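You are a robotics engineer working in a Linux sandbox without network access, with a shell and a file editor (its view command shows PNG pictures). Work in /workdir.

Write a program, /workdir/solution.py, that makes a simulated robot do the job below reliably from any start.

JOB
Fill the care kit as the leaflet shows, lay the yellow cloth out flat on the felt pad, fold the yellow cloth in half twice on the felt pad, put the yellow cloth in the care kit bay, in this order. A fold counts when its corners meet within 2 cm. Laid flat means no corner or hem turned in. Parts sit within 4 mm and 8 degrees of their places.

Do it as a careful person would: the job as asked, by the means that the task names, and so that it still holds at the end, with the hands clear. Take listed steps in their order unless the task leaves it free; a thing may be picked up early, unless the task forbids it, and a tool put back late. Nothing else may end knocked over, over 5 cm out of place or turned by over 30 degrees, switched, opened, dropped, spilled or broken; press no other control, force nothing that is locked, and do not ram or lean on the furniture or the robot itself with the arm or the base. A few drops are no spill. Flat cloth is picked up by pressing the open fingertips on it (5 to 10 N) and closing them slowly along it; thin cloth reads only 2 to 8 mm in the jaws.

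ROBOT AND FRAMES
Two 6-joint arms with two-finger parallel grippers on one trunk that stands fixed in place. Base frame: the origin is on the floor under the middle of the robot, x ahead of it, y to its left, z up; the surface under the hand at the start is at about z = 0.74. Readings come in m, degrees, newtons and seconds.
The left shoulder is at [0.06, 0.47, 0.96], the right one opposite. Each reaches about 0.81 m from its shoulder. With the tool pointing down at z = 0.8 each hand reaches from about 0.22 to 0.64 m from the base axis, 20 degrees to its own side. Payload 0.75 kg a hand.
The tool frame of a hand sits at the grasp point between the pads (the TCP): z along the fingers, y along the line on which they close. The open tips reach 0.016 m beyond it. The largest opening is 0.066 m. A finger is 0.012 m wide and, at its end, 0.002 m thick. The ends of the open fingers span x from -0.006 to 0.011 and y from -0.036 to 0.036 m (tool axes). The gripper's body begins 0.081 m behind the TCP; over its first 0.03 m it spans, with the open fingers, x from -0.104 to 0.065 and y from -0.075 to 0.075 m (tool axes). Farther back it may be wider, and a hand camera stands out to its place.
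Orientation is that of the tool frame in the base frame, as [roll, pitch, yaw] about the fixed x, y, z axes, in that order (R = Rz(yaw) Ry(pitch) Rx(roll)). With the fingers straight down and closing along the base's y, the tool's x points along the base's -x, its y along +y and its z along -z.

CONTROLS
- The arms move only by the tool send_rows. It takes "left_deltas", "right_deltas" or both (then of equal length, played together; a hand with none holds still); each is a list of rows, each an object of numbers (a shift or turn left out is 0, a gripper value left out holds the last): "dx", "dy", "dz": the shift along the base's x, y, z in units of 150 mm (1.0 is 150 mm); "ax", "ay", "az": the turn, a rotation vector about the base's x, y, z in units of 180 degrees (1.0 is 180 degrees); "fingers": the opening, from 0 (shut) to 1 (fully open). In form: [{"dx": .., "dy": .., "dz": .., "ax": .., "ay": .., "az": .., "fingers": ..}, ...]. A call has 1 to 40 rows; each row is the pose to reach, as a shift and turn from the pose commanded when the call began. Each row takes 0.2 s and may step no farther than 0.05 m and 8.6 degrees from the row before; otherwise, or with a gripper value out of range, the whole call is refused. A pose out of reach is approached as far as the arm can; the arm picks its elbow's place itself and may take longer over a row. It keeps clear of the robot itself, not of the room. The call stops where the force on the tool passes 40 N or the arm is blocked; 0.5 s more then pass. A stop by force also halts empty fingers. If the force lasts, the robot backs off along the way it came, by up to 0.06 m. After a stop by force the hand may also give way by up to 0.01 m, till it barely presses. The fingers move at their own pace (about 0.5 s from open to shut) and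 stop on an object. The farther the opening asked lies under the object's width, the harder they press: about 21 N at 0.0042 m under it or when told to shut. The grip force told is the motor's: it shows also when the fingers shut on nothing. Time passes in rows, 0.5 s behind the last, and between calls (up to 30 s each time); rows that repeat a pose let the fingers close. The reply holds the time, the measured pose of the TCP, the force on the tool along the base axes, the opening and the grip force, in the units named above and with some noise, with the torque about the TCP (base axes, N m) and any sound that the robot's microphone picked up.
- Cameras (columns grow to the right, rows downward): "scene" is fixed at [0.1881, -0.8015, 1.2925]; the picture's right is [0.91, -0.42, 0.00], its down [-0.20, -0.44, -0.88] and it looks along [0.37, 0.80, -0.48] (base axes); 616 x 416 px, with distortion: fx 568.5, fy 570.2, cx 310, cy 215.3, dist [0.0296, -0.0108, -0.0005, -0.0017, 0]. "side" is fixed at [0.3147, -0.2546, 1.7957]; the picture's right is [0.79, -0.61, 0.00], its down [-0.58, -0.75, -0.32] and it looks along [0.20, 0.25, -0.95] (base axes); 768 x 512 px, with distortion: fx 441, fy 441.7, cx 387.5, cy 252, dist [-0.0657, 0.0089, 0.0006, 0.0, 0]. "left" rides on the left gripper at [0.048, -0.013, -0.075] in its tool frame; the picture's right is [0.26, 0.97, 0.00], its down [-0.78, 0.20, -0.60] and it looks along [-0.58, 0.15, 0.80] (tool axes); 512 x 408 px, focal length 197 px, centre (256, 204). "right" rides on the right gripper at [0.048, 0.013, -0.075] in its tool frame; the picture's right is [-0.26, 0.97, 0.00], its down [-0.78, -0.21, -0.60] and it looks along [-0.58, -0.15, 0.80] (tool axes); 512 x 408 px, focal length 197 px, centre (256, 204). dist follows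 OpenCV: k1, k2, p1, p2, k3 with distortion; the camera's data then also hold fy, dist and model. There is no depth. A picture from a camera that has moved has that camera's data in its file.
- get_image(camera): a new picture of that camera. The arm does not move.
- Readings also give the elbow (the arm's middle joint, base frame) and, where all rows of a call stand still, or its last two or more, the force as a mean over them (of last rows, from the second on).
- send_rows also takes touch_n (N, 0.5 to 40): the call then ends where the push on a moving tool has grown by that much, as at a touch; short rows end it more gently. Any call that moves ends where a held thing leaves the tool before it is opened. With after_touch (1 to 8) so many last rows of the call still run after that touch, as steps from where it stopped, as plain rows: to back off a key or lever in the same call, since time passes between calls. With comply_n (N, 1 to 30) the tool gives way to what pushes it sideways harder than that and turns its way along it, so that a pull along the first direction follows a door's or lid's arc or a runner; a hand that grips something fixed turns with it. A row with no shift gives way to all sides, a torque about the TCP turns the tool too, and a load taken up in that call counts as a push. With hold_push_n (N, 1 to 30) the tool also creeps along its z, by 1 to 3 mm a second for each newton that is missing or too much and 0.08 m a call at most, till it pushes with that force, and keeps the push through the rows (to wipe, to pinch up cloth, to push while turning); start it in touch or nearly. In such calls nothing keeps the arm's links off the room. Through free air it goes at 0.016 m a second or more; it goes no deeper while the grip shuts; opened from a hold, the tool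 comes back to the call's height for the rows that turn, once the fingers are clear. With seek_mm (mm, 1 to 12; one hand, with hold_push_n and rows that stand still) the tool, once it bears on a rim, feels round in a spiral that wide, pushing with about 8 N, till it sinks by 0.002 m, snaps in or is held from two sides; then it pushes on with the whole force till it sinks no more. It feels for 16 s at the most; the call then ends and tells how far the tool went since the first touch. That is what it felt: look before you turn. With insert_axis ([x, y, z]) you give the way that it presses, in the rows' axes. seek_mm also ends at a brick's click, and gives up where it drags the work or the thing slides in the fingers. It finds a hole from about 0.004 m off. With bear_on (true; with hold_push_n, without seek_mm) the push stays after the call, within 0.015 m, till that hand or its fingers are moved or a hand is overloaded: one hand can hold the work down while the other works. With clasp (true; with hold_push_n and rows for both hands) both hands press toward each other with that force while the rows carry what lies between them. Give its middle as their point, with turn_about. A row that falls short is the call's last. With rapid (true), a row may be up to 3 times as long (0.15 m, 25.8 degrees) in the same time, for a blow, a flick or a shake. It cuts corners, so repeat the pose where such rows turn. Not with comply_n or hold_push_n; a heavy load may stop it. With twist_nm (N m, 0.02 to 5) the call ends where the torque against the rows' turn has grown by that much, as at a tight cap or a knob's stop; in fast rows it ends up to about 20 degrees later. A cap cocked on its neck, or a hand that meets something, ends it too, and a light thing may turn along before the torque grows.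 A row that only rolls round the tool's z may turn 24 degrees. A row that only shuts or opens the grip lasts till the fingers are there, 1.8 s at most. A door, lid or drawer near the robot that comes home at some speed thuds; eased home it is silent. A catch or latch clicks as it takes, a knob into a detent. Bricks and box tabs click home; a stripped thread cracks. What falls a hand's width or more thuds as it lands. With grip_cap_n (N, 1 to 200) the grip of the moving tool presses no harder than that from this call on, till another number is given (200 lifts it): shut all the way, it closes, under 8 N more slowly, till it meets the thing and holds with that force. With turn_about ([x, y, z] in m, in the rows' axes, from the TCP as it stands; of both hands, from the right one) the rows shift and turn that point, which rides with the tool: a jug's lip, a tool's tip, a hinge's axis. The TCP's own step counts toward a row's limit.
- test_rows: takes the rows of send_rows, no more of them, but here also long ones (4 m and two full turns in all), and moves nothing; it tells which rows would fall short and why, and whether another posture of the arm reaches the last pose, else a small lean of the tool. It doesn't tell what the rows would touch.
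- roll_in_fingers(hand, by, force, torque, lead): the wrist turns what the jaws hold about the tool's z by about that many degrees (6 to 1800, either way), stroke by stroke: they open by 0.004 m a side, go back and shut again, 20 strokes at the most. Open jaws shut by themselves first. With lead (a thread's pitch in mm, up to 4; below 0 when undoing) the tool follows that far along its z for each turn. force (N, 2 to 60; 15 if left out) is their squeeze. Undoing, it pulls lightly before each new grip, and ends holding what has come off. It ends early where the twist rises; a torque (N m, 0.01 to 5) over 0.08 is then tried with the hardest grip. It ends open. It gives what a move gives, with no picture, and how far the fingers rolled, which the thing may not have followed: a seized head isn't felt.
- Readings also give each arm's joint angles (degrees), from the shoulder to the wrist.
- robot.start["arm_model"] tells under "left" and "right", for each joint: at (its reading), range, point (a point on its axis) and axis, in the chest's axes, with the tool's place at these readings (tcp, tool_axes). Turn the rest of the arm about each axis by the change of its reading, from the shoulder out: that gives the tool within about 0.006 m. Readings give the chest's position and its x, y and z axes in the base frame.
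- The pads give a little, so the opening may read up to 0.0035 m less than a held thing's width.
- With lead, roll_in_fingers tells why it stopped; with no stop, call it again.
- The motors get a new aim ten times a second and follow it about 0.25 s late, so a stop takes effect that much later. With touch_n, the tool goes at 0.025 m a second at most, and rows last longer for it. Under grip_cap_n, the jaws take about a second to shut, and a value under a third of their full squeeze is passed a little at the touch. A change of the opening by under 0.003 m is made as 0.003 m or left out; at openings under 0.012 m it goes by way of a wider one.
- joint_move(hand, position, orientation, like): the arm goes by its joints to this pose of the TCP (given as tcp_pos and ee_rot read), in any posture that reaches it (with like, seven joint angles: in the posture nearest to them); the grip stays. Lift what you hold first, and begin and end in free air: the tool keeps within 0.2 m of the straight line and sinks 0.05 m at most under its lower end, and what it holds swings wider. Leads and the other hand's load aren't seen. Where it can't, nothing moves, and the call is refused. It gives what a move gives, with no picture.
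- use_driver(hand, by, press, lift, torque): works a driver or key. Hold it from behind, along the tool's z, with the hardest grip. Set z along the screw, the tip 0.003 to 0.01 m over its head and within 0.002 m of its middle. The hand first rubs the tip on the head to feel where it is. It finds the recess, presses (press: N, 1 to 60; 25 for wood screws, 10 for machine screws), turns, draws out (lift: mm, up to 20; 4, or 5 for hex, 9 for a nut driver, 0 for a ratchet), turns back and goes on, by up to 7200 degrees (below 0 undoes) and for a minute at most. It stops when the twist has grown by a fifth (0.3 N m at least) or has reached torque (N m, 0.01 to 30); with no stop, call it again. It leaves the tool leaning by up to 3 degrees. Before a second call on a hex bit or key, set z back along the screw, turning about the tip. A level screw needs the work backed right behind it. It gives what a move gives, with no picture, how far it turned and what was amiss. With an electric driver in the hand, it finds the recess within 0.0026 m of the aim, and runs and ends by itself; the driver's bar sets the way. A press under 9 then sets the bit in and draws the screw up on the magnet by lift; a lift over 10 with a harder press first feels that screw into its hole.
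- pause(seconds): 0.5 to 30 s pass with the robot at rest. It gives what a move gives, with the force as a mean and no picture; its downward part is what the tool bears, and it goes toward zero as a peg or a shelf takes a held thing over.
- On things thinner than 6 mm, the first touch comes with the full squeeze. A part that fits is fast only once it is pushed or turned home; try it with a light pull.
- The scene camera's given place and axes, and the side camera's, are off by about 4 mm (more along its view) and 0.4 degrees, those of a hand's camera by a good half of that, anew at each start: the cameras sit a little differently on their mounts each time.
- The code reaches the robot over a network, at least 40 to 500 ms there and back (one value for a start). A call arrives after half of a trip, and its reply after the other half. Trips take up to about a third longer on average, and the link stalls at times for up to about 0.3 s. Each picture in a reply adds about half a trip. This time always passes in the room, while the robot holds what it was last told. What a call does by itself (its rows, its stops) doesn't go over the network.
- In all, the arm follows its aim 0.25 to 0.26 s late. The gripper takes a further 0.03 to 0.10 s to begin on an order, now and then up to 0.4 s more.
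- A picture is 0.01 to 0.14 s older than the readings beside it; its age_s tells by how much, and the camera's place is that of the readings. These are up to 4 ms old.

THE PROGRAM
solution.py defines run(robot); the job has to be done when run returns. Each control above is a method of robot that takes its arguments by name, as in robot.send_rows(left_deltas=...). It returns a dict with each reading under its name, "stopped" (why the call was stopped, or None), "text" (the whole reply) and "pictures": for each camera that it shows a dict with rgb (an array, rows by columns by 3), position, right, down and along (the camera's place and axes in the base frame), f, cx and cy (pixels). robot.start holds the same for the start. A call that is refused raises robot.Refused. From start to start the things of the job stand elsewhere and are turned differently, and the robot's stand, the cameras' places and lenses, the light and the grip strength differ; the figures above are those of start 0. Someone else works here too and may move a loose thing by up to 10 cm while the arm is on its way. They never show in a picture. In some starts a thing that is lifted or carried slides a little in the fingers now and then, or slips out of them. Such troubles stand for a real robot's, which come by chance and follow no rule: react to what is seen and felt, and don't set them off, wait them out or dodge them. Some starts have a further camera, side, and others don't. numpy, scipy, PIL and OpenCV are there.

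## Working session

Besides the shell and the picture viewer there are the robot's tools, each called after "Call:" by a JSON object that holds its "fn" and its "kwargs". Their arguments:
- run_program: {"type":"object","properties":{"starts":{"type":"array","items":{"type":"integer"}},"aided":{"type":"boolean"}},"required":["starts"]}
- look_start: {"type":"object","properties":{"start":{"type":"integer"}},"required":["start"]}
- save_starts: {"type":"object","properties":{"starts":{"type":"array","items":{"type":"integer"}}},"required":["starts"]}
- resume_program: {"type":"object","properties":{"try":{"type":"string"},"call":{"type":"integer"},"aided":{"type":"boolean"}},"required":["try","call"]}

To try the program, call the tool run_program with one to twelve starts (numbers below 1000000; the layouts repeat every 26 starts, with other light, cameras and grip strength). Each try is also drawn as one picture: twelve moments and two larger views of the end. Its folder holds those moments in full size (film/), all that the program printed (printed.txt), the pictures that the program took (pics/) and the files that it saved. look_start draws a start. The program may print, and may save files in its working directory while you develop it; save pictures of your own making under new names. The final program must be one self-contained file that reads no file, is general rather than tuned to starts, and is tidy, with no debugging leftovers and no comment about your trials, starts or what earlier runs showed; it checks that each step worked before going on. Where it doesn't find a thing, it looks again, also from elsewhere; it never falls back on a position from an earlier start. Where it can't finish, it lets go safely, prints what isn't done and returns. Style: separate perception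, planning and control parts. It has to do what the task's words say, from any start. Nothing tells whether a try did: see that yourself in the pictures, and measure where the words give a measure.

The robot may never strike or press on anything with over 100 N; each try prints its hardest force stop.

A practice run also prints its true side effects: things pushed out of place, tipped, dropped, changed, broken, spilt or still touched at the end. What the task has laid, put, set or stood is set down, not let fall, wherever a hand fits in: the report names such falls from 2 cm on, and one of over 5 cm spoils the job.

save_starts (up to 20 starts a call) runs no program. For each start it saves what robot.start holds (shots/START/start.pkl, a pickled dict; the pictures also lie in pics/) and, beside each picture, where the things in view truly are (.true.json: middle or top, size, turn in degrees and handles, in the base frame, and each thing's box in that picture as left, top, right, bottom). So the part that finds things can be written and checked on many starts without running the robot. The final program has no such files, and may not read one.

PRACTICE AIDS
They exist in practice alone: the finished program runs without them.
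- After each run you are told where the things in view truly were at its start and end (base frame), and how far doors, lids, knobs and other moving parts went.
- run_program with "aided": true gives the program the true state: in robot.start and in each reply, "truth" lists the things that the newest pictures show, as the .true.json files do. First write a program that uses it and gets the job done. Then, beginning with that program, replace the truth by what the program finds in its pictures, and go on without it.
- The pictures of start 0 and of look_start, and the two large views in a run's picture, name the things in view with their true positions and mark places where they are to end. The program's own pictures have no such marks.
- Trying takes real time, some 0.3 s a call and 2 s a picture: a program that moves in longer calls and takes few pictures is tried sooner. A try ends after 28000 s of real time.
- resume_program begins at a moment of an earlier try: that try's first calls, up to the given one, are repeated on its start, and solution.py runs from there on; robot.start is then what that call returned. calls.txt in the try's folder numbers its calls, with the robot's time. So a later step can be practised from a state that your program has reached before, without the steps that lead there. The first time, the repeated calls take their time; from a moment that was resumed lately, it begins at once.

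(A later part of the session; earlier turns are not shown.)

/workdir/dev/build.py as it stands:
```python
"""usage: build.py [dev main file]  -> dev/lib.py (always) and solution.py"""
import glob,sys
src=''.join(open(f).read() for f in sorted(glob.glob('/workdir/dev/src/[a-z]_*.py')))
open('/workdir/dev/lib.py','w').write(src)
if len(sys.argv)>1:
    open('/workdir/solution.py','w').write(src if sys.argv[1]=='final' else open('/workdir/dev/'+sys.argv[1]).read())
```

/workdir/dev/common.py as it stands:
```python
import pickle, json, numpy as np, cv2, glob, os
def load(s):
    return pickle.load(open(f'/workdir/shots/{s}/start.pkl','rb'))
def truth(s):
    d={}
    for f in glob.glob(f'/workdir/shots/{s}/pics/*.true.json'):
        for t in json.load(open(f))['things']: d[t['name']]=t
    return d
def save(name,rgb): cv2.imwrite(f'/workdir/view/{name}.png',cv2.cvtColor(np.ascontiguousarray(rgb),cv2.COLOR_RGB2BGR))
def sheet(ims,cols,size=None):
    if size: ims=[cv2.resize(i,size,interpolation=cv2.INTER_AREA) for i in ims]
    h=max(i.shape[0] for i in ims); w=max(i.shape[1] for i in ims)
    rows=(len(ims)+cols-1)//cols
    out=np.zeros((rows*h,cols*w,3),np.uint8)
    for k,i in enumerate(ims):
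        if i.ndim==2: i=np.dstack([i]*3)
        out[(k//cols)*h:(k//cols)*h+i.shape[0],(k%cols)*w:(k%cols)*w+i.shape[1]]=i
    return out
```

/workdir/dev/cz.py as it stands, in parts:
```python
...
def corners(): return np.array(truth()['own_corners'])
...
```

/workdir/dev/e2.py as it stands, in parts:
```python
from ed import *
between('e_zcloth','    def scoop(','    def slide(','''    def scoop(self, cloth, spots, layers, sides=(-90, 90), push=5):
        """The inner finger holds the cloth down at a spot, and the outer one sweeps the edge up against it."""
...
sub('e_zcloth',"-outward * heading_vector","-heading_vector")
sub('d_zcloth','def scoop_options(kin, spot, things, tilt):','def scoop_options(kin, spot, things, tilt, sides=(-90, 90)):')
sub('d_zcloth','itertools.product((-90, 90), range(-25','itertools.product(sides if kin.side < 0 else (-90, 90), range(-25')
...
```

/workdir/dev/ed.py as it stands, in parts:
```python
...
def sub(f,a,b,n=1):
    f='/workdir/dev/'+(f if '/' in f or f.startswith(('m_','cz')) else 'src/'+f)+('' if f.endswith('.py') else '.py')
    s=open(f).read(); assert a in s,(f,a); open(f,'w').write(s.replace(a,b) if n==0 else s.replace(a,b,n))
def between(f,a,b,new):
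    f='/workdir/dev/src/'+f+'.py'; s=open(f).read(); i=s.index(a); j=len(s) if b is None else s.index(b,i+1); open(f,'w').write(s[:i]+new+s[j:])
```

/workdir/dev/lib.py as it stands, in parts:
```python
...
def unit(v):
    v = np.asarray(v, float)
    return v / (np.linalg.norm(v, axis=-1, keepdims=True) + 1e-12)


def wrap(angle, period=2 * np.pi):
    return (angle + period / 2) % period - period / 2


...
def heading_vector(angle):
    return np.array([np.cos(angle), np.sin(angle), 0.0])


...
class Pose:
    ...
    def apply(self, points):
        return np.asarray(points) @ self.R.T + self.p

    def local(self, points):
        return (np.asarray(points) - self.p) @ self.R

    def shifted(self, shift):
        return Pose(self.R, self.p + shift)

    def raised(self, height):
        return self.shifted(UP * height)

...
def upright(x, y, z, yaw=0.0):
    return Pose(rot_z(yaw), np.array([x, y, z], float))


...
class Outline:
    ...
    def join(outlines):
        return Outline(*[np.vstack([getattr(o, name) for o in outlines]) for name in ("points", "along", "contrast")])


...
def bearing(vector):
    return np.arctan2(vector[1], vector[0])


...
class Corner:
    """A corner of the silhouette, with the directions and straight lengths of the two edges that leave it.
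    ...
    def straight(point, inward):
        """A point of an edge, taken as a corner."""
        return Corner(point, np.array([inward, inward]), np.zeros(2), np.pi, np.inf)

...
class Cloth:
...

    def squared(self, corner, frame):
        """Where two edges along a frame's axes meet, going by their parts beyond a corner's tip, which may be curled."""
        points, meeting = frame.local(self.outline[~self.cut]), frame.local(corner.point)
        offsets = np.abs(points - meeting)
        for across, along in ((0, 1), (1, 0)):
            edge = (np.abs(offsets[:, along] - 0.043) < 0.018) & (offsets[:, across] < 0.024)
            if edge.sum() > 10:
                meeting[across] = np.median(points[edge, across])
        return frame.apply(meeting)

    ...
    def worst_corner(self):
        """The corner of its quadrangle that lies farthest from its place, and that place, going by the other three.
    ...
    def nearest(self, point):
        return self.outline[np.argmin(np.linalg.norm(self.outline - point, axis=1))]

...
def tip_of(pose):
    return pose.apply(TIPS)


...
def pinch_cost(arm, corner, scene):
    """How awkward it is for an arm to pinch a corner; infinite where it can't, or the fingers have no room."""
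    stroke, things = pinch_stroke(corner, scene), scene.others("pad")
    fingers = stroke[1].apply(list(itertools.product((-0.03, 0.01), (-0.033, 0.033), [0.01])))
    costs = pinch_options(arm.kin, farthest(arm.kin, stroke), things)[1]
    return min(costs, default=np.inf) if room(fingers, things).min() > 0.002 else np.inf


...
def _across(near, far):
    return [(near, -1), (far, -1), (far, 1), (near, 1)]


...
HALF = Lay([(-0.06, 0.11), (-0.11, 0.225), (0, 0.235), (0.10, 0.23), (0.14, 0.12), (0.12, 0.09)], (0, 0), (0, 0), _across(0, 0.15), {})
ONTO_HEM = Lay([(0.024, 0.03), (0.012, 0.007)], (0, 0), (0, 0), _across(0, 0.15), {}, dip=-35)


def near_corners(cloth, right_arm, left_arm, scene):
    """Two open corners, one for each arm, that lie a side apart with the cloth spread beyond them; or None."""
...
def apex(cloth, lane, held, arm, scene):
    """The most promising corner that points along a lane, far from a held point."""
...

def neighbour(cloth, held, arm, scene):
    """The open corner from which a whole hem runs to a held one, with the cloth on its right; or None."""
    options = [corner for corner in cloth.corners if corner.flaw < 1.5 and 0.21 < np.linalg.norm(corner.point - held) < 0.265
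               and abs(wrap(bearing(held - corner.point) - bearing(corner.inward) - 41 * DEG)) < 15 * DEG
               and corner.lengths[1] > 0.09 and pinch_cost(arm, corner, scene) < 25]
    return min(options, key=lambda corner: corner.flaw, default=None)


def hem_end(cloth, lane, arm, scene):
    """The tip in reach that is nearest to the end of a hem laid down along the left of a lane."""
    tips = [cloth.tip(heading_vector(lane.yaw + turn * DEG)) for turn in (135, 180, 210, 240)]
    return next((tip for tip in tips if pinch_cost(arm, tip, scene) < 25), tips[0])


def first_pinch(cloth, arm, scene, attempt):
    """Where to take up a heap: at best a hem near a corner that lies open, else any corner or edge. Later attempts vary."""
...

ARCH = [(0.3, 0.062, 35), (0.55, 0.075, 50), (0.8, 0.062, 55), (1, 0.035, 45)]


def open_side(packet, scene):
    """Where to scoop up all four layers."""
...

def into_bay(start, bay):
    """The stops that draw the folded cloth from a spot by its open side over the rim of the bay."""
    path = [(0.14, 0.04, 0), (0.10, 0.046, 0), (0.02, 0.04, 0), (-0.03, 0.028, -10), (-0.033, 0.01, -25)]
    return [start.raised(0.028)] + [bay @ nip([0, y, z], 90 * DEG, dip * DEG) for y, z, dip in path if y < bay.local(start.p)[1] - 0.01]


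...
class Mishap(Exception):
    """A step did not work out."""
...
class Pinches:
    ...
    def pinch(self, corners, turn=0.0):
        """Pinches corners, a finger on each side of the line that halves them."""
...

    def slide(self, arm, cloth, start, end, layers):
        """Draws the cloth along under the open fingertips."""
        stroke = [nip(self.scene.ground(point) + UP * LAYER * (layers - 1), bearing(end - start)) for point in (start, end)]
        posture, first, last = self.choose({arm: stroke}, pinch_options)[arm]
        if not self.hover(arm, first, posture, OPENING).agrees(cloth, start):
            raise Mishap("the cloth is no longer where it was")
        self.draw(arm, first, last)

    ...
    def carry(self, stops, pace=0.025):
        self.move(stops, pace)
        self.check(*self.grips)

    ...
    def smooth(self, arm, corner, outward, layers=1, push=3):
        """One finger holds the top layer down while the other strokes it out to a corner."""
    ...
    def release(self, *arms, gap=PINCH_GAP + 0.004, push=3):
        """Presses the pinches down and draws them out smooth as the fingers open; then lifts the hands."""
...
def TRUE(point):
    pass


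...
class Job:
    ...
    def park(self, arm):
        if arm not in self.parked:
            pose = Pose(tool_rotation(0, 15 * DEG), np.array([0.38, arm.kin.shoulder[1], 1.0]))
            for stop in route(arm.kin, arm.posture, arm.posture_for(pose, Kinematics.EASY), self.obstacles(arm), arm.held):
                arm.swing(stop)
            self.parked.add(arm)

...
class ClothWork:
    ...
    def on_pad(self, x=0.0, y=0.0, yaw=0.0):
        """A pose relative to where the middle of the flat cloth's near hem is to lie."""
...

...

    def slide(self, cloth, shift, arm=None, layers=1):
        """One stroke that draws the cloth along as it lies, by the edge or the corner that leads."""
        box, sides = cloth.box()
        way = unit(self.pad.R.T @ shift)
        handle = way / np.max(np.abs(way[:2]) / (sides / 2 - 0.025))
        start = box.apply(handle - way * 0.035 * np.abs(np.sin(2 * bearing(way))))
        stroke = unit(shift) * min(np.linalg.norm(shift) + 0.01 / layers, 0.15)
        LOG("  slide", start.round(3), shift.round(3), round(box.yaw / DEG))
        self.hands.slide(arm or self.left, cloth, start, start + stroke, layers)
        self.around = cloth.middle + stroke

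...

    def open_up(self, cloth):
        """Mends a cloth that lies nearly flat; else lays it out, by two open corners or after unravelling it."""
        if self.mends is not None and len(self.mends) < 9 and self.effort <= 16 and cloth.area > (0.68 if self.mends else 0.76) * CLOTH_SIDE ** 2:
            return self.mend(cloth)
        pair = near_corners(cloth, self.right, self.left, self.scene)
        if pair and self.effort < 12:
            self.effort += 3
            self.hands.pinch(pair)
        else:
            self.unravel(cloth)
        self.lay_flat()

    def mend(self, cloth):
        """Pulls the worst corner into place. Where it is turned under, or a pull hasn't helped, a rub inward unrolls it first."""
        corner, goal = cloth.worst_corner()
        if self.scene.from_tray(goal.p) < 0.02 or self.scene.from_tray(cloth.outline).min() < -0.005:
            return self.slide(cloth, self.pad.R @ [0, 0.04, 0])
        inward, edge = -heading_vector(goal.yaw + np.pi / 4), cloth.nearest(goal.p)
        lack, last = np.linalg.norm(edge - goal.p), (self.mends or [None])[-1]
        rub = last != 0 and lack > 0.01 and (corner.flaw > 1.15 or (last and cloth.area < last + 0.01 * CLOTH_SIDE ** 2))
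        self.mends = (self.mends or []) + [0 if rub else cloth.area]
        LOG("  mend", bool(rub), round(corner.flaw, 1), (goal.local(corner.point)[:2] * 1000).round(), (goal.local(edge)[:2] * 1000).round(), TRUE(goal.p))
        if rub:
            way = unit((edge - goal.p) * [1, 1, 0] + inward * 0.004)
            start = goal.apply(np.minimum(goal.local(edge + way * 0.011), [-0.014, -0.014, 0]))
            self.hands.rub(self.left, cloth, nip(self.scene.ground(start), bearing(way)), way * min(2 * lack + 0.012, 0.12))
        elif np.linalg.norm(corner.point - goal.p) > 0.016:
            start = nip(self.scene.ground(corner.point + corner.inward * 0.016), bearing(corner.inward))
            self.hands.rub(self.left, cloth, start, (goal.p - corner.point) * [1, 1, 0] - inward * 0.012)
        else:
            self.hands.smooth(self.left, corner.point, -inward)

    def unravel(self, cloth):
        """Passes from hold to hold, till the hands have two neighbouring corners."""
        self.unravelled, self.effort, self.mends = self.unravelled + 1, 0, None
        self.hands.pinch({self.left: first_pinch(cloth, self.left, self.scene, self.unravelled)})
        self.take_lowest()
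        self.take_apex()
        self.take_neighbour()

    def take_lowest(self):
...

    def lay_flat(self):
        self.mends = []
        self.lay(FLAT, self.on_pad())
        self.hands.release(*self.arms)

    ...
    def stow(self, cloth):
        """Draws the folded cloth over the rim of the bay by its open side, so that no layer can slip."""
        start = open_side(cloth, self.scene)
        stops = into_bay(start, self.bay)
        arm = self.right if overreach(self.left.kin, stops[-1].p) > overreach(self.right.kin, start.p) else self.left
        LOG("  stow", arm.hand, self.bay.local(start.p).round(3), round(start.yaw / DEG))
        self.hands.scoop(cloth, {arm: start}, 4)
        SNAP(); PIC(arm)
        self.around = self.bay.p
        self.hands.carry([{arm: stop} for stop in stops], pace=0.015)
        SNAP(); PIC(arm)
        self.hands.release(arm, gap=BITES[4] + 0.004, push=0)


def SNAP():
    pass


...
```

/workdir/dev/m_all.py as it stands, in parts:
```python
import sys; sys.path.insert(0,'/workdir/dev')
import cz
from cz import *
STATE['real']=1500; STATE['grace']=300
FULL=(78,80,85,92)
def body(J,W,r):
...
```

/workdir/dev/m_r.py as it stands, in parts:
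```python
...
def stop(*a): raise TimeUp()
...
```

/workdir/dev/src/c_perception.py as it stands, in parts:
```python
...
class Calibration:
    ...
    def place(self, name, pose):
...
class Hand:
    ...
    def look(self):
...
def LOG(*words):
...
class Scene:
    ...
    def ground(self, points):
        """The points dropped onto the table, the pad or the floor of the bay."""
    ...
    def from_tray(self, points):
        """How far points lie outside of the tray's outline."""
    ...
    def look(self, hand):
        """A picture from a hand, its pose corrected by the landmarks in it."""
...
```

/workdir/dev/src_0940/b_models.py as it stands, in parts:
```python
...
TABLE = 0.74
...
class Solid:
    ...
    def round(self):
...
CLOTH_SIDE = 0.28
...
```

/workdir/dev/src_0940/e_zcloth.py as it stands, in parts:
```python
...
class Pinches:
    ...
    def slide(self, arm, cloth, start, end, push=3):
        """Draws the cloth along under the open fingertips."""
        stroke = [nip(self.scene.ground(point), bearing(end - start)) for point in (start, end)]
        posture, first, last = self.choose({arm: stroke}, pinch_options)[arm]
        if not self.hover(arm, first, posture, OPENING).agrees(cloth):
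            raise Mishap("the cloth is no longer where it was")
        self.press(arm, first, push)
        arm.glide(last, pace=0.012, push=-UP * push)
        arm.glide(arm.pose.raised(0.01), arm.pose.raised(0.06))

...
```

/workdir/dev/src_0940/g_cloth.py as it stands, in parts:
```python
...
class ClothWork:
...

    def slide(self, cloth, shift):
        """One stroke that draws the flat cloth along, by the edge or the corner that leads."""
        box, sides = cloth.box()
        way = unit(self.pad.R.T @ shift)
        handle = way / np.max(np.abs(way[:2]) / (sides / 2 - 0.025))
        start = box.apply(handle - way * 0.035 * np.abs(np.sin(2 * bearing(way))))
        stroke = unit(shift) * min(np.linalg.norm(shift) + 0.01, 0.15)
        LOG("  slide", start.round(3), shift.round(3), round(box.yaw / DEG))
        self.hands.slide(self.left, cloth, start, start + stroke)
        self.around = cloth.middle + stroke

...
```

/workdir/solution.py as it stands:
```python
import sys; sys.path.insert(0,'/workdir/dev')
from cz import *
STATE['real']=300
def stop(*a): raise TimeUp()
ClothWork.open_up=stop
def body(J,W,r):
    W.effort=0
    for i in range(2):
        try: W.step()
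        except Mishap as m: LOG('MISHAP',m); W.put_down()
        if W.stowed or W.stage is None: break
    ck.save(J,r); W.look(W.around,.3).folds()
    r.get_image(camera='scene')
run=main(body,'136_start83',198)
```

```bash
cd /workdir; for d in runs/113_start* runs/136_start*; do s=${d##*start}; echo "$s $(grep -m1 ' tip ' $d/log.txt | cut -c1-60) | $(grep -m1 'shape' <(sed -n '/lay_flat/,$p' $d/log.txt) | cut -c1-110)"; done; cd dev; PYTHONPATH=.:$PYTHONPATH python t63.py
```

```text
52   tip [ 0.08  0.   -0.  ] 1.6 0.6 | shape 0.89 [283. 277.] [265, 214, 286, 275] 0.89 [0.7, 1.2, 0.8, 0.4] [[-4, 1], [-1, 3], [53, -14], [-2, 0]] (
53   tip [ 0.09 -0.01  0.  ] 2.8 0.9 | shape 0.949 [279. 278.] [273, 255, 268, 271] 0.96 [0.5, 0.7, 0.8, 0.3] [[0, 1], [9, -5], [9, -5], [2, 0]] (0.9
54   tip [ 0.06 -0.04  0.  ] 2.6 0.6 | shape 0.955 [279. 279.] [264, 249, 279, 271] 0.96 [0.9, 0.4, 0.9, 0.4] [[1, 2], [3, 2], [13, 12], [-3, 0]] (0.
56   tip [ 0.08 -0.03 -0.  ] 0.5 0.8 | shape 0.719 [279. 255.] [277, 168, 283, 253] 0.79 [0.5, 0.5, 1.8, 2.0] [[3, -1], [4, 0], [62, 46], [-3, 2]] (0
57   tip [ 0.08 -0.02 -0.  ] 0.5 0.4 | shape 0.737 [281. 266.] [278, 174, 270, 265] 0.77 [0.2, 0.9, 1.0, 2.7] [[1, -2], [0, -5], [63, 66], [4, -10]] 
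58   tip [ 0.05  0.06 -0.  ] 0.5 0.1 | shape 0.785 [285. 254.] [271, 181, 293, 251] 0.85 [0.5, 0.8, 1.7, 2.8] [[-2, 0], [-4, 0], [43, 54], [1, 5]] (0
60   tip [ 0.08  0.   -0.  ] 0.5 0.6 | shape 0.721 [277. 265.] [272, 173, 268, 258] 0.77 [0.4, 1.1, 1.2, 2.9] [[2, -1], [-3, -3], [57, 64], [6, -8]] 
62   tip [ 0.1 -0.  -0. ] 0.5 1.3 | shape 0.699 [277. 267.] [271, 126, 310, 269] 0.74 [0.3, 0.9, 1.4, 1.6] [[3, 0], [4, 5], [82, 0], [-1, -3]] (0.
65   tip [ 0.08 -0.02  0.  ] 0.9 0.5 | shape 0.912 [292. 278.] [266, 222, 292, 275] 0.88 [0.4, 0.3, 1.3, 0.4] [[3, -3], [7, -5], [32, -8], [4, -4]] (
68   tip [ 0.06 -0.05 -0.  ] 0.5 0.3 | shape 0.959 [280. 278.] [264, 274, 272, 269] 0.97 [0.4, 0.5, 0.4, 0.4] [[1, -4], [1, -7], [5, -7], [4, -7]] (0
70   tip [ 0.07 -0.01  0.  ] inf inf | shape 0.885 [277. 277.] [269, 223, 279, 273] 0.91 [0.3, 0.6, 1.1, 0.3] [[-1, 3], [3, -2], [41, -21], [-1, -2]]
73   tip [ 0.08 -0.02 -0.  ] 0.5 0.8 | shape 0.969 [280. 279.] [272, 275, 273, 271] 0.97 [0.5, 0.6, 0.5, 0.4] [[-1, 1], [-2, -1], [4, 2], [-1, 0]] (0
55   tip [ 0.06 -0.01 -0.  ] 0.3 0.2 | shape 0.952 [282. 279.] [265, 250, 279, 274] 0.95 [0.5, 1.6, 0.5, 0.4] [[3, -2], [7, -2], [17, 7], [5, -4]] (0
61   tip [ 0.09 -0.04 -0.  ] 0.7 inf | 
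78  | 
79   tip [ 0.1  -0.01 -0.  ] 0.6 1.3 | shape 0.945 [284. 278.] [269, 243, 268, 273] 0.94 [0.5, 0.5, 2.2, 0.3] [[2, -1], [1, -2], [-4, 5], [2, -1]] (0
80   tip [0.12 0.02 0.  ] 1.0 1.9 | shape 0.955 [286. 274.] [274, 260, 275, 267] 0.96 [0.6, 0.8, 0.6, 0.3] [[-1, 4], [4, 6], [0, 7], [-2, 3]] (0.9
82   tip [ 0.05  0.02 -0.  ] 0.4 0.2 | shape 0.777 [277. 279.] [174, 273, 274, 293] 0.79 [1.3, 0.6, 0.6, 3.1] [[-89, -33], [4, -6], [5, -1], [3, 6]] 
83   tip [0.08 0.02 0.  ] inf 0.1 | shape 0.964 [281. 280.] [262, 277, 276, 277] 0.96 [0.7, 0.5, 0.5, 0.3] [[1, -6], [9, -10], [7, -2], [4, -4]] (
85   tip [ 0.1  -0.03 -0.  ] 0.5 1.6 | shape 0.927 [281. 276.] [257, 265, 272, 257] 0.94 [1.0, 0.6, 1.3, 0.5] [[5, -7], [4, -7], [3, -6], [7, -6]] (0
88   tip [ 0.07 -0.04  0.  ] inf inf | 
89   tip [ 0.09 -0.03 -0.  ] 0.6 1.1 | shape 0.896 [284. 276.] [265, 232, 272, 271] 0.9 [0.3, 0.3, 1.2, 0.3] [[3, -4], [2, -4], [41, -13], [4, -5]] (
90   tip [ 0.11  0.   -0.  ] 0.6 1.0 | shape 0.887 [283. 275.] [263, 273, 242, 273] 0.89 [0.6, 0.5, 0.7, 0.2] [[-5, -4], [-2, -3], [-1, 0], [-3, -1]]
92  | 
```

View /workdir/view/a.png

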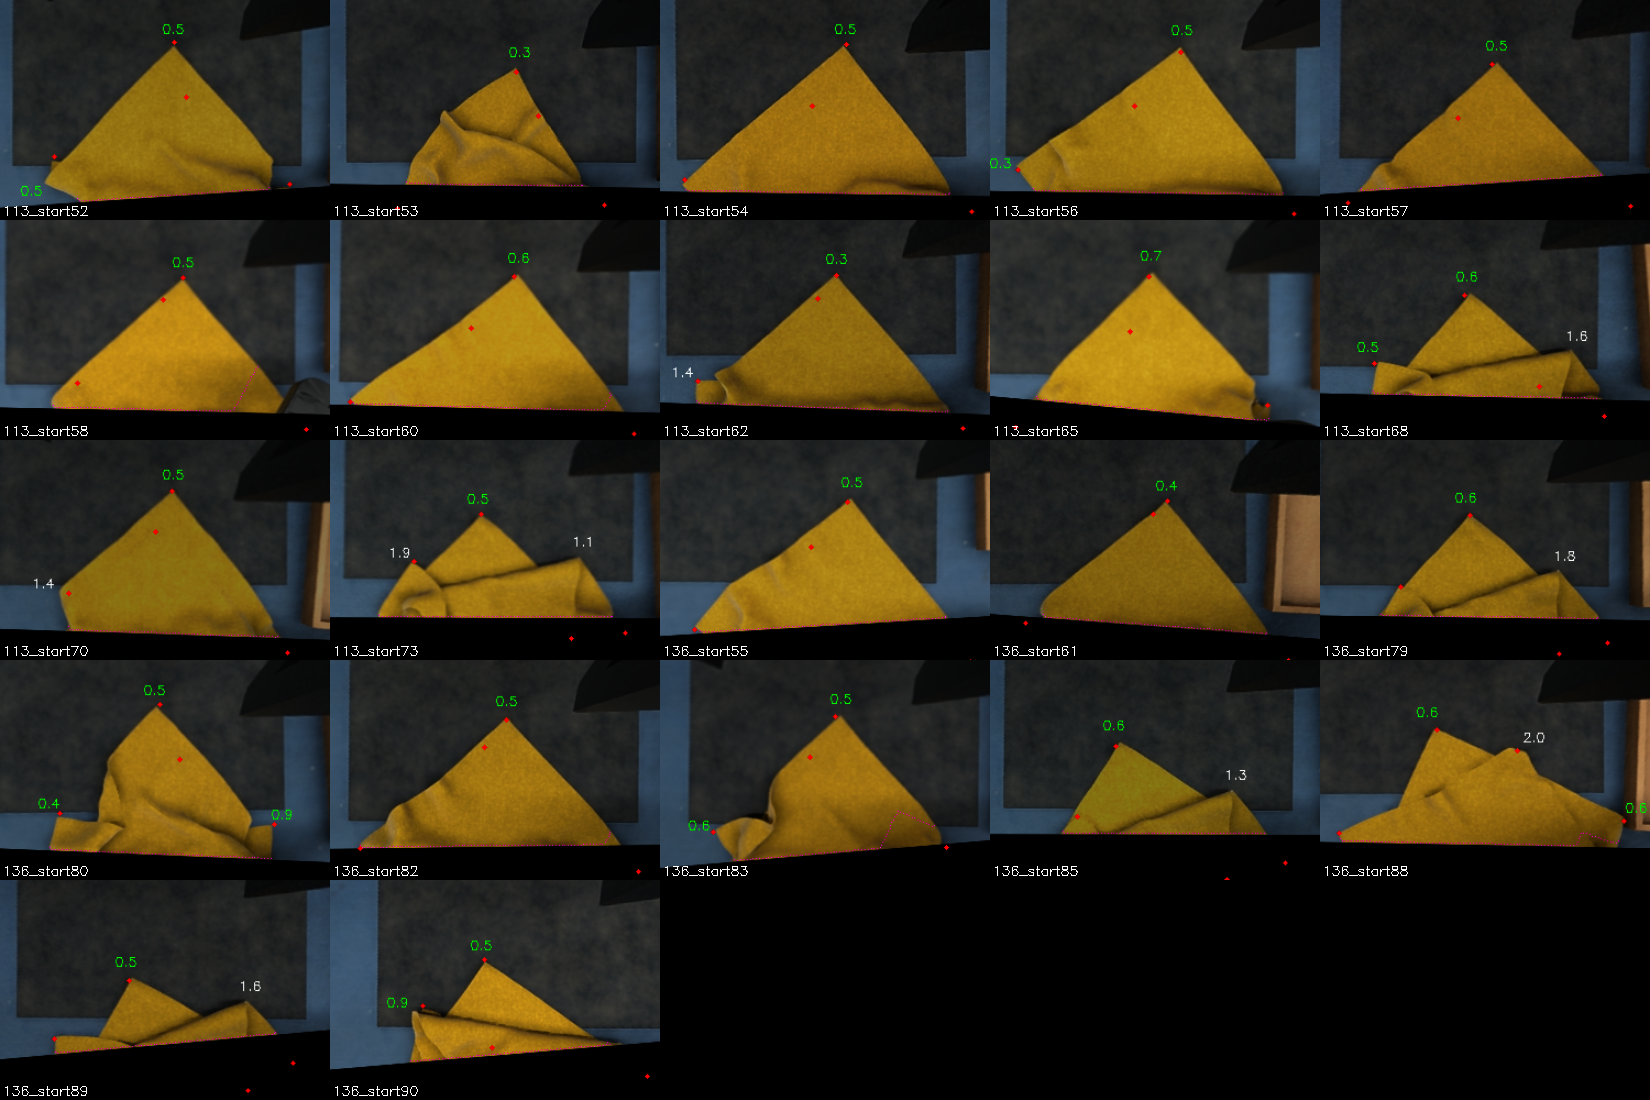

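```bash
cd /workdir/dev; cat > e.py <<'EOF'
from ed import *
between('g_cloth','    def open_up(self, cloth):','    def lay_flat(self):','''    def open_up(self, cloth):
        """Mends a cloth that lies nearly flat; else lays it out, by two open corners or after unravelling it."""
        if self.mends is not None and len(self.mends) < 4 and self.effort <= 16 and cloth.area > 0.84 * CLOTH_SIDE ** 2:
            return self.mend(cloth)
        pair = near_corners(cloth, self.right, self.left, self.scene)
        if pair and self.effort < 6:
            self.effort += 3
            self.hands.pinch(pair)
        else:
            self.unravel(cloth)
        self.lay_flat()

    def mend(self, cloth):
        """Pulls the worst corner into place. Where it is turned under, a rub inward unrolls it first."""
        corner, goal = cloth.worst_corner()
        if self.scene.from_tray(goal.p) < 0.02 or self.scene.from_tray(cloth.outline).min() < -0.005:
            return self.slide(cloth, self.pad.R @ [0, 0.04, 0])
        inward, edge = -heading_vector(goal.yaw + np.pi / 4), cloth.nearest(goal.p)
        lack, last = np.linalg.norm(edge - goal.p), (self.mends or [None])[-1]
        rub = 0 not in (self.mends or []) and lack > 0.01 and (corner.flaw > 1.15 or (last and cloth.area < last + 0.01 * CLOTH_SIDE ** 2))
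        self.mends = (self.mends or []) + [0 if rub else cloth.area]
        LOG("  mend", bool(rub), round(corner.flaw, 1), (goal.local(corner.point)[:2] * 1000).round(), (goal.local(edge)[:2] * 1000).round(), TRUE(goal.p))
        if rub:
            way = unit((edge - goal.p) * [1, 1, 0] + inward * 0.004)
            start = nip(self.scene.ground(edge + way * (lack + 0.015)), bearing(way))
            self.hands.rub(self.left, cloth, start, way * min(2 * lack + 0.012, 0.1))
        elif np.linalg.norm(corner.point - goal.p) > 0.016:
            start = nip(self.scene.ground(corner.point + corner.inward * 0.016), bearing(corner.inward))
            self.hands.rub(self.left, cloth, start, (goal.p - corner.point) * [1, 1, 0] - inward * 0.012)
        else:
            self.hands.smooth(self.left, corner.point, -inward)

    def unravel(self, cloth):
        """Passes from hold to hold, till the hands have two neighbouring corners."""
        self.unravelled, self.effort, self.mends = self.unravelled + 1, 0, None
        self.hands.pinch({self.left: first_pinch(cloth, self.left, self.scene, self.unravelled)})
        cornered = self.take_lowest()
        if not self.take_apex(cornered):
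            self.take_neighbour()

    def take_lowest(self):
        """Trails the cloth down from the left hand; the right hand takes the end that lands first. Tells whether by a corner.

        An end that doesn't lie open is taken well inside, where the pinch leaves no crease in a corner."""
        for lay in (TRAIL, SHORT_TRAIL):
            self.job.park(self.right)
            lane = self.lay(lay, upright(0.28, 0, TABLE, 82 * DEG))
            for last in (False, True):
                cloth = self.look(lane.apply([0.08, 0, 0]), 0.28)
                tip = cloth.tip(-lane.R[:, 0])
                cornered = tip.flaw < 0.8 and VARIANT()
                LOG("  tip", lane.local(tip.point).round(2), round(tip.flaw, 1), cornered)
                tip = tip if cornered else cloth.inside(tip.point, 0.06)
                if pinch_cost(self.right, tip, self.scene) < 25:
                    self.hands.pinch({self.right: tip})
                    return cornered
                if last:
                    break
                spot = self.hands.now()[self.left]
                self.hands.carry([{self.left: spot.shifted(lane.R[:, 0] * max(0.12 - lane.local(tip.point)[0], 0.035))}])
        raise Mishap("the end of the cloth is out of reach")

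    def take_apex(self, cornered):
        """Lays the cloth down from any two points; the left hand takes the corner that comes to lie open.

        Tells whether a whole hem runs from there to a corner in the right hand."""
        lane = self.lay(TRIANGLE, self.on_pad(-0.06))
        self.hands.release(self.left)
        cloth, held = self.look(lane.apply([0.15, 0.03, 0]), 0.36), tip_of(self.right.pose)
        corner = apex(cloth, lane, held, self.left, self.scene)
        whole = cornered and hem_runs(corner, held, 0.15)
        LOG("  apex", lane.local(corner.point).round(2), corner.lengths.round(2), round(np.linalg.norm(corner.point - held), 3), round(wrap(bearing(held - corner.point) - bearing(corner.inward)) / DEG), whole)
        self.hands.pinch({self.left: corner}, turn=135 * DEG)
        return whole

    def take_neighbour(self):
        """Lays the hem down that hangs from the left hand; the right hand takes its other end."""
        lane = self.lay(SLANT, self.on_pad(0, -0.12, 55 * DEG))
        self.hands.release(self.right, push=0)
        spot = self.hands.now()[self.left]
        self.hands.carry([{self.left: spot.shifted(lane.R @ [0.11, 0, -0.025])}])
        cloth = self.look(spot.p - 0.1 * lane.R[:, 0] - 0.05 * UP, 0.28)
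        corner = neighbour(cloth, tip_of(self.left.pose), self.right, self.scene)
        LOG("  spread", round(cloth.area / CLOTH_SIDE ** 2, 2), corner is not None)
        self.hands.pinch({self.right: corner or hem_end(cloth, lane, self.right, self.scene)})

''')
sub('g_cloth','def SNAP():','def VARIANT():\n    return True\n\n\ndef SNAP():')
between('d_zcloth','def neighbour(','def hem_end(','''def hem_runs(corner, held, straight):
    """Whether a corner lies open, with a hem that is seen to run straight for a length toward a held corner, the cloth on its right."""
    return (corner.flaw < 1.5 and 0.21 < np.linalg.norm(corner.point - held) < 0.265 and corner.lengths[1] > straight
            and abs(wrap(bearing(held - corner.point) - bearing(corner.inward) - 41 * DEG)) < 15 * DEG)


def neighbour(cloth, held, arm, scene):
    """The open corner from which a whole hem runs to a held one; or None."""
    options = [corner for corner in cloth.corners if hem_runs(corner, held, 0.09) and pinch_cost(arm, corner, scene) < 25]
    return min(options, key=lambda corner: corner.flaw, default=None)


''')
sub('c_sight','    def squared(self, corner, frame):','''    def inside(self, point, distance):
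        """The middle of the cloth at a distance from a point of its outline, as a corner that faces that point."""
        cells = CELLS[self.patch > 0]
        ring = cells[np.abs(np.hypot(*(cells - point).T[:2]) - distance) < 0.005]
        inward = unit((ring.mean(0) - point) * [1, 1, 0])
        return Corner.straight(point + inward * distance, inward)

    def squared(self, corner, frame):''')
between('d_zcloth','def into_bay(',None,'''def into_bay(start, bay):
    """The stops that draw the folded cloth from a spot by its open side over the rim of the bay."""
    path = [(0.14, 0.04, 0), (0.10, 0.046, 0), (0.02, 0.04, 0), (-0.036, 0.028, -10), (-0.039, 0.01, -25)]
    return [start.raised(0.028)] + [bay @ nip([0, y, z], 90 * DEG, dip * DEG) for y, z, dip in path if y < max(0, bay.local(start.p)[1] - 0.01)]
''')
sub('g_cloth','''        self.hands.carry([{arm: stop} for stop in stops], pace=0.015)
        SNAP(); PIC(arm)''','''        aside = start.local(tip_of(arm.pose))[1]
        self.hands.carry([{arm: stop.shifted(stop.R[:, 1] * aside)} for stop in stops], pace=0.015)
        SNAP(); PIC(arm)''')
sub('d_zcloth','''

ARCH = [(0.3, 0.062, 35), (0.55, 0.075, 50), (0.8, 0.062, 55), (1, 0.035, 45)]
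''','')
sub('d_zcloth','''ONTO_HEM = Lay([(0.024, 0.03), (0.012, 0.007)], (0, 0), (0, 0), _across(0, 0.15), {}, dip=-35)
''','''ONTO_HEM = Lay([(0.024, 0.03), (0.012, 0.007)], (0, 0), (0, 0), _across(0, 0.15), {}, dip=-35)
# The way of one end of the strip onto the other: the share of it that is done, the height and the dip.
ARCH = [(0.3, 0.062, 35), (0.55, 0.075, 50), (0.8, 0.062, 55), (1, 0.035, 45)]
''')
sub('g_cloth','def slide(self, cloth, shift, arm=None, layers=1):','def slide(self, cloth, shift):')
sub('g_cloth','np.linalg.norm(shift) + 0.01 / layers','np.linalg.norm(shift) + 0.01')
sub('g_cloth','self.hands.slide(arm or self.left, cloth, start, start + stroke, layers)','self.hands.slide(self.left, cloth, start, start + stroke)')
sub('e_zcloth','def slide(self, arm, cloth, start, end, layers):','def slide(self, arm, cloth, start, end):')
sub('e_zcloth','self.scene.ground(point) + UP * LAYER * (layers - 1), bearing','self.scene.ground(point), bearing')
EOF
PYTHONPATH=. python e.py; grep -n "def ground" -A12 src/c_perception.py; grep -n "^BAY\|class Pocket\|class Bay" -A6 src/b_models.py | head -30; cat cs.py
```

```text
501:    def ground(self, points):
502-        """The points dropped onto the table, the pad or the floor of the bay."""
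503-        height = TABLE
504-        for name, area, level in (("pad", PAD.solids[0], FELT), ("tray", BAY, TABLE + BAY.bottom)):
505-            within = np.abs(self.things[name].pose.local(points)[..., :2] - area.centre) < area.half
506-            height = np.where(within.all(-1), level, height)
507-        return np.concatenate([points[..., :2], height[..., None]], -1)
508-
509-    def surface(self, points):
510-        """The points dropped onto the ground or the top of the tray."""
511-        dropped = self.ground(points)
512-        dropped[(self.from_tray(points) < 0) & (dropped[..., 2] == TABLE), 2] += TRAY_HEIGHT
513-        return dropped
206:BAY = Solid("wood", 0.006, TRAY_HEIGHT, (0.088, 0.088), (-0.054, 0.0))
207-
208-
209-def _pocket(u, v, depth, *half):
210-    return Solid("wood", TRAY_HEIGHT - depth, TRAY_HEIGHT, half, (u, v))
211-
212-
"""cs.py RUN [starts]: one compact line a start, for the cloth"""
import sys,glob,re
for d in sorted(glob.glob(f'/workdir/runs/{int(sys.argv[1]):03d}_*')):
    s=d.split('start')[1]
    if len(sys.argv)>2 and s not in sys.argv[2].split(','): continue
    L=open(d+'/log.txt').read().split('\n'); k=[i for i,l in enumerate(L) if l.startswith(('FILLED','survey done'))]; out=[]
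    for l in L[k[-1] if k else 0:]:
        if m:=re.match(r'\[(\d+)\] t=(\d+) (\w+)',l):
            if m[3] not in('lower_hem','put_down'): out.append(m[1]+':'+m[3].replace('take_','').replace('neighbour','nb').replace('lowest','lo').replace('lay_',''))
        elif m:=re.match(r'shape ([\d.]+) \[(.*?)\]',l):
            sp=re.findall(r'\[([\d, ]+)\]\)$',l); sp=sp and list(map(int,sp[0].split(',')))
            out.append(f"<{float(m[1]):.2f}"+(f" {sp[0]},{sp[1]},{sp[5]}" if sp and float(m[1])<.55 and sp!=[40,89,98,149,181,181] else '')+'>')
        elif l.startswith('MISHAP'): out.append('!'+l[7:45])
        elif l.startswith('  mend True'): out.append('rub')
        elif l.startswith('  spread'): out.append(l.split()[-1][0])
        elif l.startswith(('DONE','TIME','FILLED')): out.append(l[:12])
        elif 'STOPPED' in l and 'force' in l: out.append('FORCE')
    print('==',s,' '.join(out))
```

```bash
cd /workdir/dev; cat src/c_perception.py | sed -n 330,664p
```

```text
    def landmark(self, name):
        yaw, x, y = self.state[self.at[name]]
        return upright(x, y, TABLE, yaw)

    def loosen(self, key, spread, kept=1.0):
        at = self.at[key]
        self.state[at] *= kept
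        self.doubt[at] *= kept
        self.doubt[:, at] *= kept
        self.doubt[at, at] += np.diag(np.square(spread))

    def place(self, name, pose):
        self.loosen(name, self.LOOSE, kept=0)
        self.state[self.at[name]] = pose.yaw, pose.p[0], pose.p[1]

    def moved(self, hand, angle):
        kept = np.exp(-angle / (40 * DEG))
        self.loosen((hand, "play"), self.SPREADS["play"] * np.sqrt(1 - kept ** 2), kept)

    def effects(self, eye, pose, landmark=None):
        """How each unknown moves a thing in the sight of a hand's camera; without a landmark, the hand itself."""
        axes, points, R, _ = eye.kin.chain(eye.posture)
        J = np.zeros((6, len(self.state)))
        J[:, self.at[eye.hand, "seat"]] = -freedom(pose, R.T, R.T, pivot=eye.camera.p)
        if landmark:
            joints = -np.vstack([axes.T, np.cross(axes, pose.p - points).T])
            J[:, self.at[eye.hand, "offsets"]] = J[:, self.at[eye.hand, "play"]] = joints
            J[:, self.at[landmark]] = sliding(pose, 1, 1)
        return J

    def basis(self, J):
        return np.linalg.cholesky(J @ self.doubt @ J.T + 1e-12 * np.eye(6))

    def learn(self, J, step, doubt=None):
        gain = self.doubt @ np.linalg.solve(self.basis(J), J).T
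        self.state += gain @ step
        if doubt is not None:
            self.doubt -= gain @ (np.eye(6) - doubt) @ gain.T


class Hand:
    """Where a hand and its camera truly are, by its readings and the calibration. `held` is a part in the tool's frame."""

    held = None

    def __init__(self, link, hand, calibration):
        start = link.robot.start
        self.link, self.hand, self.calibration = link, hand, calibration
        self.kin = Kinematics(start["arm_model"][hand], np.array(start["chest position"]))
        self.mount = self._read_pose().inverse() @ camera_pose(start["pictures"][hand])
        self.gain, self.seated = None, False
        self.last_look = self.joints

    def _read_pose(self):
        readings = self.link.readings
        rotation = Rotation.from_euler("xyz", readings[self.hand + "_ee_rot"], degrees=True)
        return Pose(rotation.as_matrix(), np.array(readings[self.hand + "_tcp_pos"]))

    @property
    def joints(self):
        """The joint readings, sharpened by the finer reading of the tool's place."""
        q = np.array(self.link.readings[self.hand + "_joint angles"])[Kinematics.JOINTS] * DEG
        weights = np.repeat([1 / (0.1 * DEG), 1 / 0.00015], 3)
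        A = np.vstack([self.kin.jacobian(q) * weights[:, None], np.eye(6) / (0.04 * DEG)])
        b = np.r_[self.kin.forward(q).step_to(self._read_pose()) * weights, np.zeros(6)]
        return q + np.linalg.lstsq(A, b, rcond=None)[0]

    @property
    def offsets(self):
        return self.calibration.offsets(self.hand)

    @property
    def posture(self):
        return self.joints + self.offsets

    @property
    def pose(self):
        return self.kin.forward(self.posture)

    @property
    def seat(self):
        return self.mount.nudged(self.calibration.seat(self.hand))

    @property
    def camera(self):
        return self.pose @ self.seat

    @property
    def gap(self):
        return self.link.readings[self.hand + "_finger_gap"]

    @property
    def load(self):
        return [Thing(self.held.shape, self.pose @ self.held.pose)] if self.held else []

    def look(self):
        picture = self.link.picture(self.hand)
        self.calibration.moved(self.hand, np.abs(self.joints - self.last_look).max())
        self.last_look = self.joints
        if self.gain is None:
            self.gain = table_gain(picture["rgb"])
        view = View(picture, self.camera, self.gain)
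        view.hide_fingers(self.pose, self.gap)
        return view

    def register_fingers(self, view):
        """Finds the camera's seat from a picture of the open fingers. Tells whether they were made out."""
        mirror = [1, np.sign(self.mount.p[1]), 1]
        outline = Outline.join([Outline.of_lines(edge * mirror, 0.001) for edge in FINGER_EDGES])
        view.clear[:] = 1
        for last in (False, True):
            J = self.calibration.effects(self, self.pose)
            fit = fit_outline(view, outline, self.pose, self.calibration.basis(J), noise=1.2)
            if fit.support > 0.7:
                self.calibration.learn(J, fit.step, fit.doubt if last else None)
                view.pose = self.camera
        view.hide_fingers(self.pose, self.gap)
        return fit.support > 0.7

    def register(self, view, name, others):
        """Corrects the calibration, and the view's pose with it, by a landmark.

        Tells whether that was where it should be, or None if too little of it is in sight."""
        before, found = self.calibration.state.copy(), None
        J = self.calibration.effects(self, self.calibration.landmark(name), name)
        rough = np.linalg.norm(self.calibration.basis(J)[3:]) > 0.006
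        for stage in ("colours", "outline", "last")[0 if rough else 2:]:
            thing = Thing(SHAPES[name], self.calibration.landmark(name))
            J = self.calibration.effects(self, thing.pose, name)
            basis, (outline, share) = self.calibration.basis(J), visible_outline(view, thing, others)
            if len(outline.points) < 50 or share < (0.4 if rough or name == "pad" else 0):
                break
            if stage == "colours":
                step = climb(lambda R, p, _: colour_match(view, thing.shape, R, p, 3)[0], thing.pose, 1.5 * basis) * 1.5
            elif stage == "outline":
                step = fit_edges(view, outline, thing.pose, basis, seek_edges(view, outline, thing.pose, basis / 2) / 2).step
            else:
                fit = fit_outline(view, outline, thing.pose, basis)
                step, found = fit.step, fit.support > (0.78 if rough else 0.68) and fit.step @ fit.step < 30
                if len(outline.points) < 90 and (not found or step @ step > 12):
                    found = None
                LOG(f"   reg {self.hand} {name} r{int(rough)} sup {fit.support:.2f} n {fit.count} chi {step @ step:.1f}") if not found or step @ step > 10 or fit.support < .8 else 0
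            self.calibration.learn(J, step, fit.doubt if found else None)
            view.pose = self.camera
        if not found:
            self.calibration.state = before
            view.pose = self.camera
        return found


def LOG(*words):
    print(*words, file=open("log.txt", "a"))


class Scene:
    """Where the things are believed to be. `riders` are the parts in the tray, with their poses in its frame."""

    LANDMARKS = ("tray", "pad")
    GROUNDS = ("tray", "pad", "stick block")

    def __init__(self, link, calibration):
        self.link, self.calibration = link, calibration
        self.things, self.riders = {}, {}
        self.table_edge = None

    def others(self, *names):
        return [thing for name, thing in self.things.items() if name not in names]

    def put(self, name, pose):
        self.things[name] = Thing(SHAPES[name], pose)

    def ground(self, points):
        """The points dropped onto the table, the pad or the floor of the bay."""
        height = TABLE
        for name, area, level in (("pad", PAD.solids[0], FELT), ("tray", BAY, TABLE + BAY.bottom)):
            within = np.abs(self.things[name].pose.local(points)[..., :2] - area.centre) < area.half
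            height = np.where(within.all(-1), level, height)
        return np.concatenate([points[..., :2], height[..., None]], -1)

    def surface(self, points):
        """The points dropped onto the ground or the top of the tray."""
        dropped = self.ground(points)
        dropped[(self.from_tray(points) < 0) & (dropped[..., 2] == TABLE), 2] += TRAY_HEIGHT
        return dropped

    def from_tray(self, points):
        """How far points lie outside of the tray's outline."""
        return (np.abs(self.things["tray"].pose.local(points)[..., :2]) - TRAY.solids[0].half).max(-1)

    def from_pad_edge(self, points):
        beyond = np.abs(self.things["pad"].pose.local(points)[..., :2]) - PAD.solids[0].half
        return np.abs(beyond.max(-1))

    def _follow_landmarks(self):
        for name in self.things.keys() & self.LANDMARKS:
            self.put(name, self.calibration.landmark(name))
        for name, pose in self.riders.items():
            self.put(name, self.things["tray"].pose @ pose)

    def _expect(self, views, name, covered=True):
        covers = [thing for other, thing in self.things.items() if other not in (name, *self.GROUNDS)]
        for view in views:
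            view.expect([self.things[ground] for ground in self.GROUNDS if ground != name and ground in self.things],
                        covers if covered else [])

    def _register(self, hand, view, name):
        """Where a landmark isn't quite where it should be, it is tried whether it has been nudged."""
        found = hand.register(view, name, self.others(name) + hand.load)
        if found is False and name == "tray":
            doubt = self.calibration.doubt.copy()
            self.calibration.loosen(name, [DEG, 0.004, 0.004])
            found = bool(hand.register(view, name, self.others(name) + hand.load))
            LOG("   nudged?", found)
            self.calibration.doubt = self.calibration.doubt if found else doubt
        return found

    def fixed_view(self):
        picture = self.link.picture("scene")
        return View(picture, camera_pose(picture), table_gain(picture["rgb"]))

    def look(self, hand):
        """A picture from a hand, its pose corrected by the landmarks in it."""
        view = hand.look()
        if not hand.seated and hand.gap > OPENING - 0.002:
            hand.seated = hand.register_fingers(view)
        clear, view.registered = view.clear, {}
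        cloth = cv2.morphologyEx((view.yellowness(np.inf) > 0.3).astype(np.uint8), cv2.MORPH_OPEN, np.ones((7, 7)))
        view.clear = clear * (1 - cv2.dilate(cloth, np.ones((13, 13))))
        for name in self.LANDMARKS:
            if name in self.things:
                self._expect([view], name)
                view.registered[name] = self._register(hand, view, name)
        view.clear = clear
        self._follow_landmarks()
        return view

    def find_landmark(self, name, hand, view):
        """Looks for the tray or the pad anywhere in a hand's view. Tells whether it was found."""
        views, before = [view, self.fixed_view()], self.calibration.landmark(name)
        self._expect(views, name, covered=False)
        pose = search(views, SHAPES[name], [STANDING], range(-60, 91, 30)).pose
        for turn in (0, np.pi, np.pi / 2):
            self.calibration.place(name, pose @ upright(0, 0, 0, turn))
            riders = [Thing(SHAPES[rider], self.calibration.landmark("tray") @ seat) for rider, seat in self.riders.items()]
            if hand.register(view, name, self.others(name, *self.riders) + riders):
                self.put(name, pose)
                self._follow_landmarks()
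                return True
        self.calibration.place(name, before)
        return False

    def find(self, name, views, fallen=False):
        """Looks for a loose thing anywhere; a fallen one may lie, and on the tray too. Tells how well it shows, if at all."""
        self.things.pop(name, None)
        shape = SHAPES[name]
        self._expect(views, name)
        rest, turns = (LEAFLET_REST, [0]) if shape is LEAFLET else (STANDING, [0] if shape.round else range(0, 180, 30))
        found = [search(views, shape, [rest], turns, self.surface if fallen else None)]
        found += [search(views, shape, [rest], range(0, 360, 30), self.surface) for rest in shape.rests() if fallen]
        scores = [colour_score(views, shape, thing.pose.R[None], thing.pose.p[None])[0] for thing in found]
        evidence, pixels = colour_support(views, found[np.argmax(scores)])
        LOG(f"   find {name} {np.round(scores, 1)} {found[np.argmax(scores)].middle.round(3)} {evidence:.1f} {pixels:.0f}")
        if evidence < 1.8 or pixels < 150:
            return 0
        self.things[name] = found[np.argmax(scores)]
        return evidence

    def find_apart(self, names, views):
        """Looks for things that stand, the plainest first, so that none is taken for another."""
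        shown = {}
        for name in names:
            shown[name] = self.find(name, views)
            self.things.pop(name, None)
        for name in sorted(names, key=lambda name: -shown[name]):
            self.find(name, views)

    def find_sticks(self, sticks, views):
        """Tells sticks apart, in the holes of their block."""
        self._expect(views, "stick block", covered=False)
        block = self.things["stick block"]
        block = self.things["stick block"] = fit_colours(views, block, sliding(block.pose, 0.004, 4 * DEG))
        self._expect(views, None, covered=False)
        holes = block.pose.apply(STICK_HOLES)
        scores = np.array([colour_score(views, stick.shape, block.pose.R[None], holes) for stick in sticks]).reshape(-1, 4)
        for row, hole in zip(*linear_sum_assignment(-scores)):
            LOG(f"   stick {sticks[row].name} {scores[row].round(1)}")
            self.put(sticks[row].name, Pose(block.pose.R, holes[hole]))

    def misses(self, view, name):
        """Whether a view shows that a thing is not where it is believed to be."""
        self._expect([view], name)
        evidence, pixels = colour_support([view], self.things[name])
        if pixels > 250 and evidence < 1:
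            LOG(f"   weak {name} {evidence:.1f} {pixels:.0f}")
        return pixels > 250 and evidence < -1.2

    def refine(self, name, view):
        """Fits a thing anew to a close view. Tells whether it was there."""
        thing, others = self.things[name], self.others(name)
        self._expect([view], name, covered=False)
        turn = 1e-4 if thing.shape.round and thing.pose.R[2, 2] ** 2 > 0.5 else 3 * DEG
        on_tray = self.from_tray(thing.middle) < 0
        tilt = 5 * DEG if on_tray else 1e-4
        basis = freedom(thing.pose, np.diag([tilt, tilt, turn]), np.diag([0.003, 0.003, 0.0003]), thing.middle)
        fits = [fit_outline(view, visible_outline(view, start, others)[0], start.pose, basis)
                for start in (thing, fit_colours([view], thing, basis[:, 2:5] * 1.5))]
        fit = max(fits, key=lambda fit: fit.support)
        evidence, pixels = colour_support([view], Thing(thing.shape, fit.pose))
        LOG(f"   refine {[(round(float(f.support), 2), ((f.pose.p - thing.pose.p) * 1000).round(1).tolist()) for f in fits]} n {fit.count} col {evidence:.1f} {pixels:.0f}")
        if (evidence < 0.8 and not on_tray) or fit.support < 0.3:
            return False
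        self.put(name, fit.pose)
        return True

    def stands(self, name, view):
        """Whether a part in the tray is seen to stand where it belongs, as far as it is in sight."""
        thing = self.things[name]
        outline = visible_outline(view, thing, self.others(name, "tray"))[0]
        outline = outline.where(thing.pose.apply(outline.points)[:, 2] > TABLE + TRAY_HEIGHT + 0.002)
        play = freedom(thing.pose, np.eye(3) * 1.2 * DEG, np.diag([0.0008, 0.0008, 0.0004]))
        support = fit_outline(view, outline, thing.pose, play).support
        LOG(f"   stands {name} {support:.2f} {len(outline.points)}") if support < 0.6 else 0
        return len(outline.points) < 15 or support > 0.45

    def fit_held(self, hand, view, afresh):
        """How a part sits in the fingers. Unless it is fitted afresh, only a plain slide changes the belief."""
        tool, (part,) = hand.pose, hand.load
        x, y, z = tool.R.T
        fits = []
        for turn, shift in ((0.1 * DEG, 0.0001), (1 * DEG, 0.001), (6 * DEG, 0.005)):
            basis = freedom(part.pose, [y * turn, x * 0.6 * DEG, z * 0.6 * DEG], [x * shift, z * shift, y * 0.0005], tool.apply(PADS))
            fits.append(fit_outline(view, visible_outline(view, part)[0], part.pose, basis, noise=1.5))
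        LOG(f"   held {[(round(float(f.support), 2), (hand.held.pose.step_to(tool.inverse() @ f.pose) * [57, 57, 57, 1000, 1000, 1000]).round(1).tolist()) for f in fits[1:]]} stay {fits[0].support:.2f} n {fits[0].count}")
        choice = np.argmax([fit.support - handicap for fit, handicap in zip(fits, (1 if afresh else -0.1, 0, 0.08))])
        return Thing(part.shape, tool.inverse() @ fits[choice].pose) if choice and fits[choice].support > 0.3 else hand.held
```

```bash
cd /workdir/dev; sed -i "s/^STATE\['real'\]=.*/STATE['real']=900; STATE['grace']=350/; s/^FULL=.*/FULL=()\nlib.VARIANT=lambda: START not in (105,107,110,114,117)/" m_all.py; sed -i "s/^import cz$/import cz,lib/" m_all.py
python - <<'EOF'
s=open('/workdir/dev/cs.py').read()
s=s.replace("        elif l.startswith('  spread')","        elif l.startswith('  tip '): out.append(' '.join(l.split()[-2:])[:-3])\n        elif l.startswith('  apex '): out.append(l.split()[-1][0])\n        elif l.startswith('  spread')")
open('/workdir/dev/cs.py','w').write(s)
EOF
cd /workdir; python dev/build.py m_all.py; python dev/names.py dev/lib.py; head -8 solution.py
```

```text
unused: ['__matmul__']
unknown attrs: ['Refused', 'get_image', 'start']
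import sys; sys.path.insert(0,'/workdir/dev')
import cz,lib
from cz import *
STATE['real']=900; STATE['grace']=350
FULL=()
lib.VARIANT=lambda: START not in (105,107,110,114,117)
def body(J,W,r):
    K=J.K=KitWork(J); full=START in FULL
```

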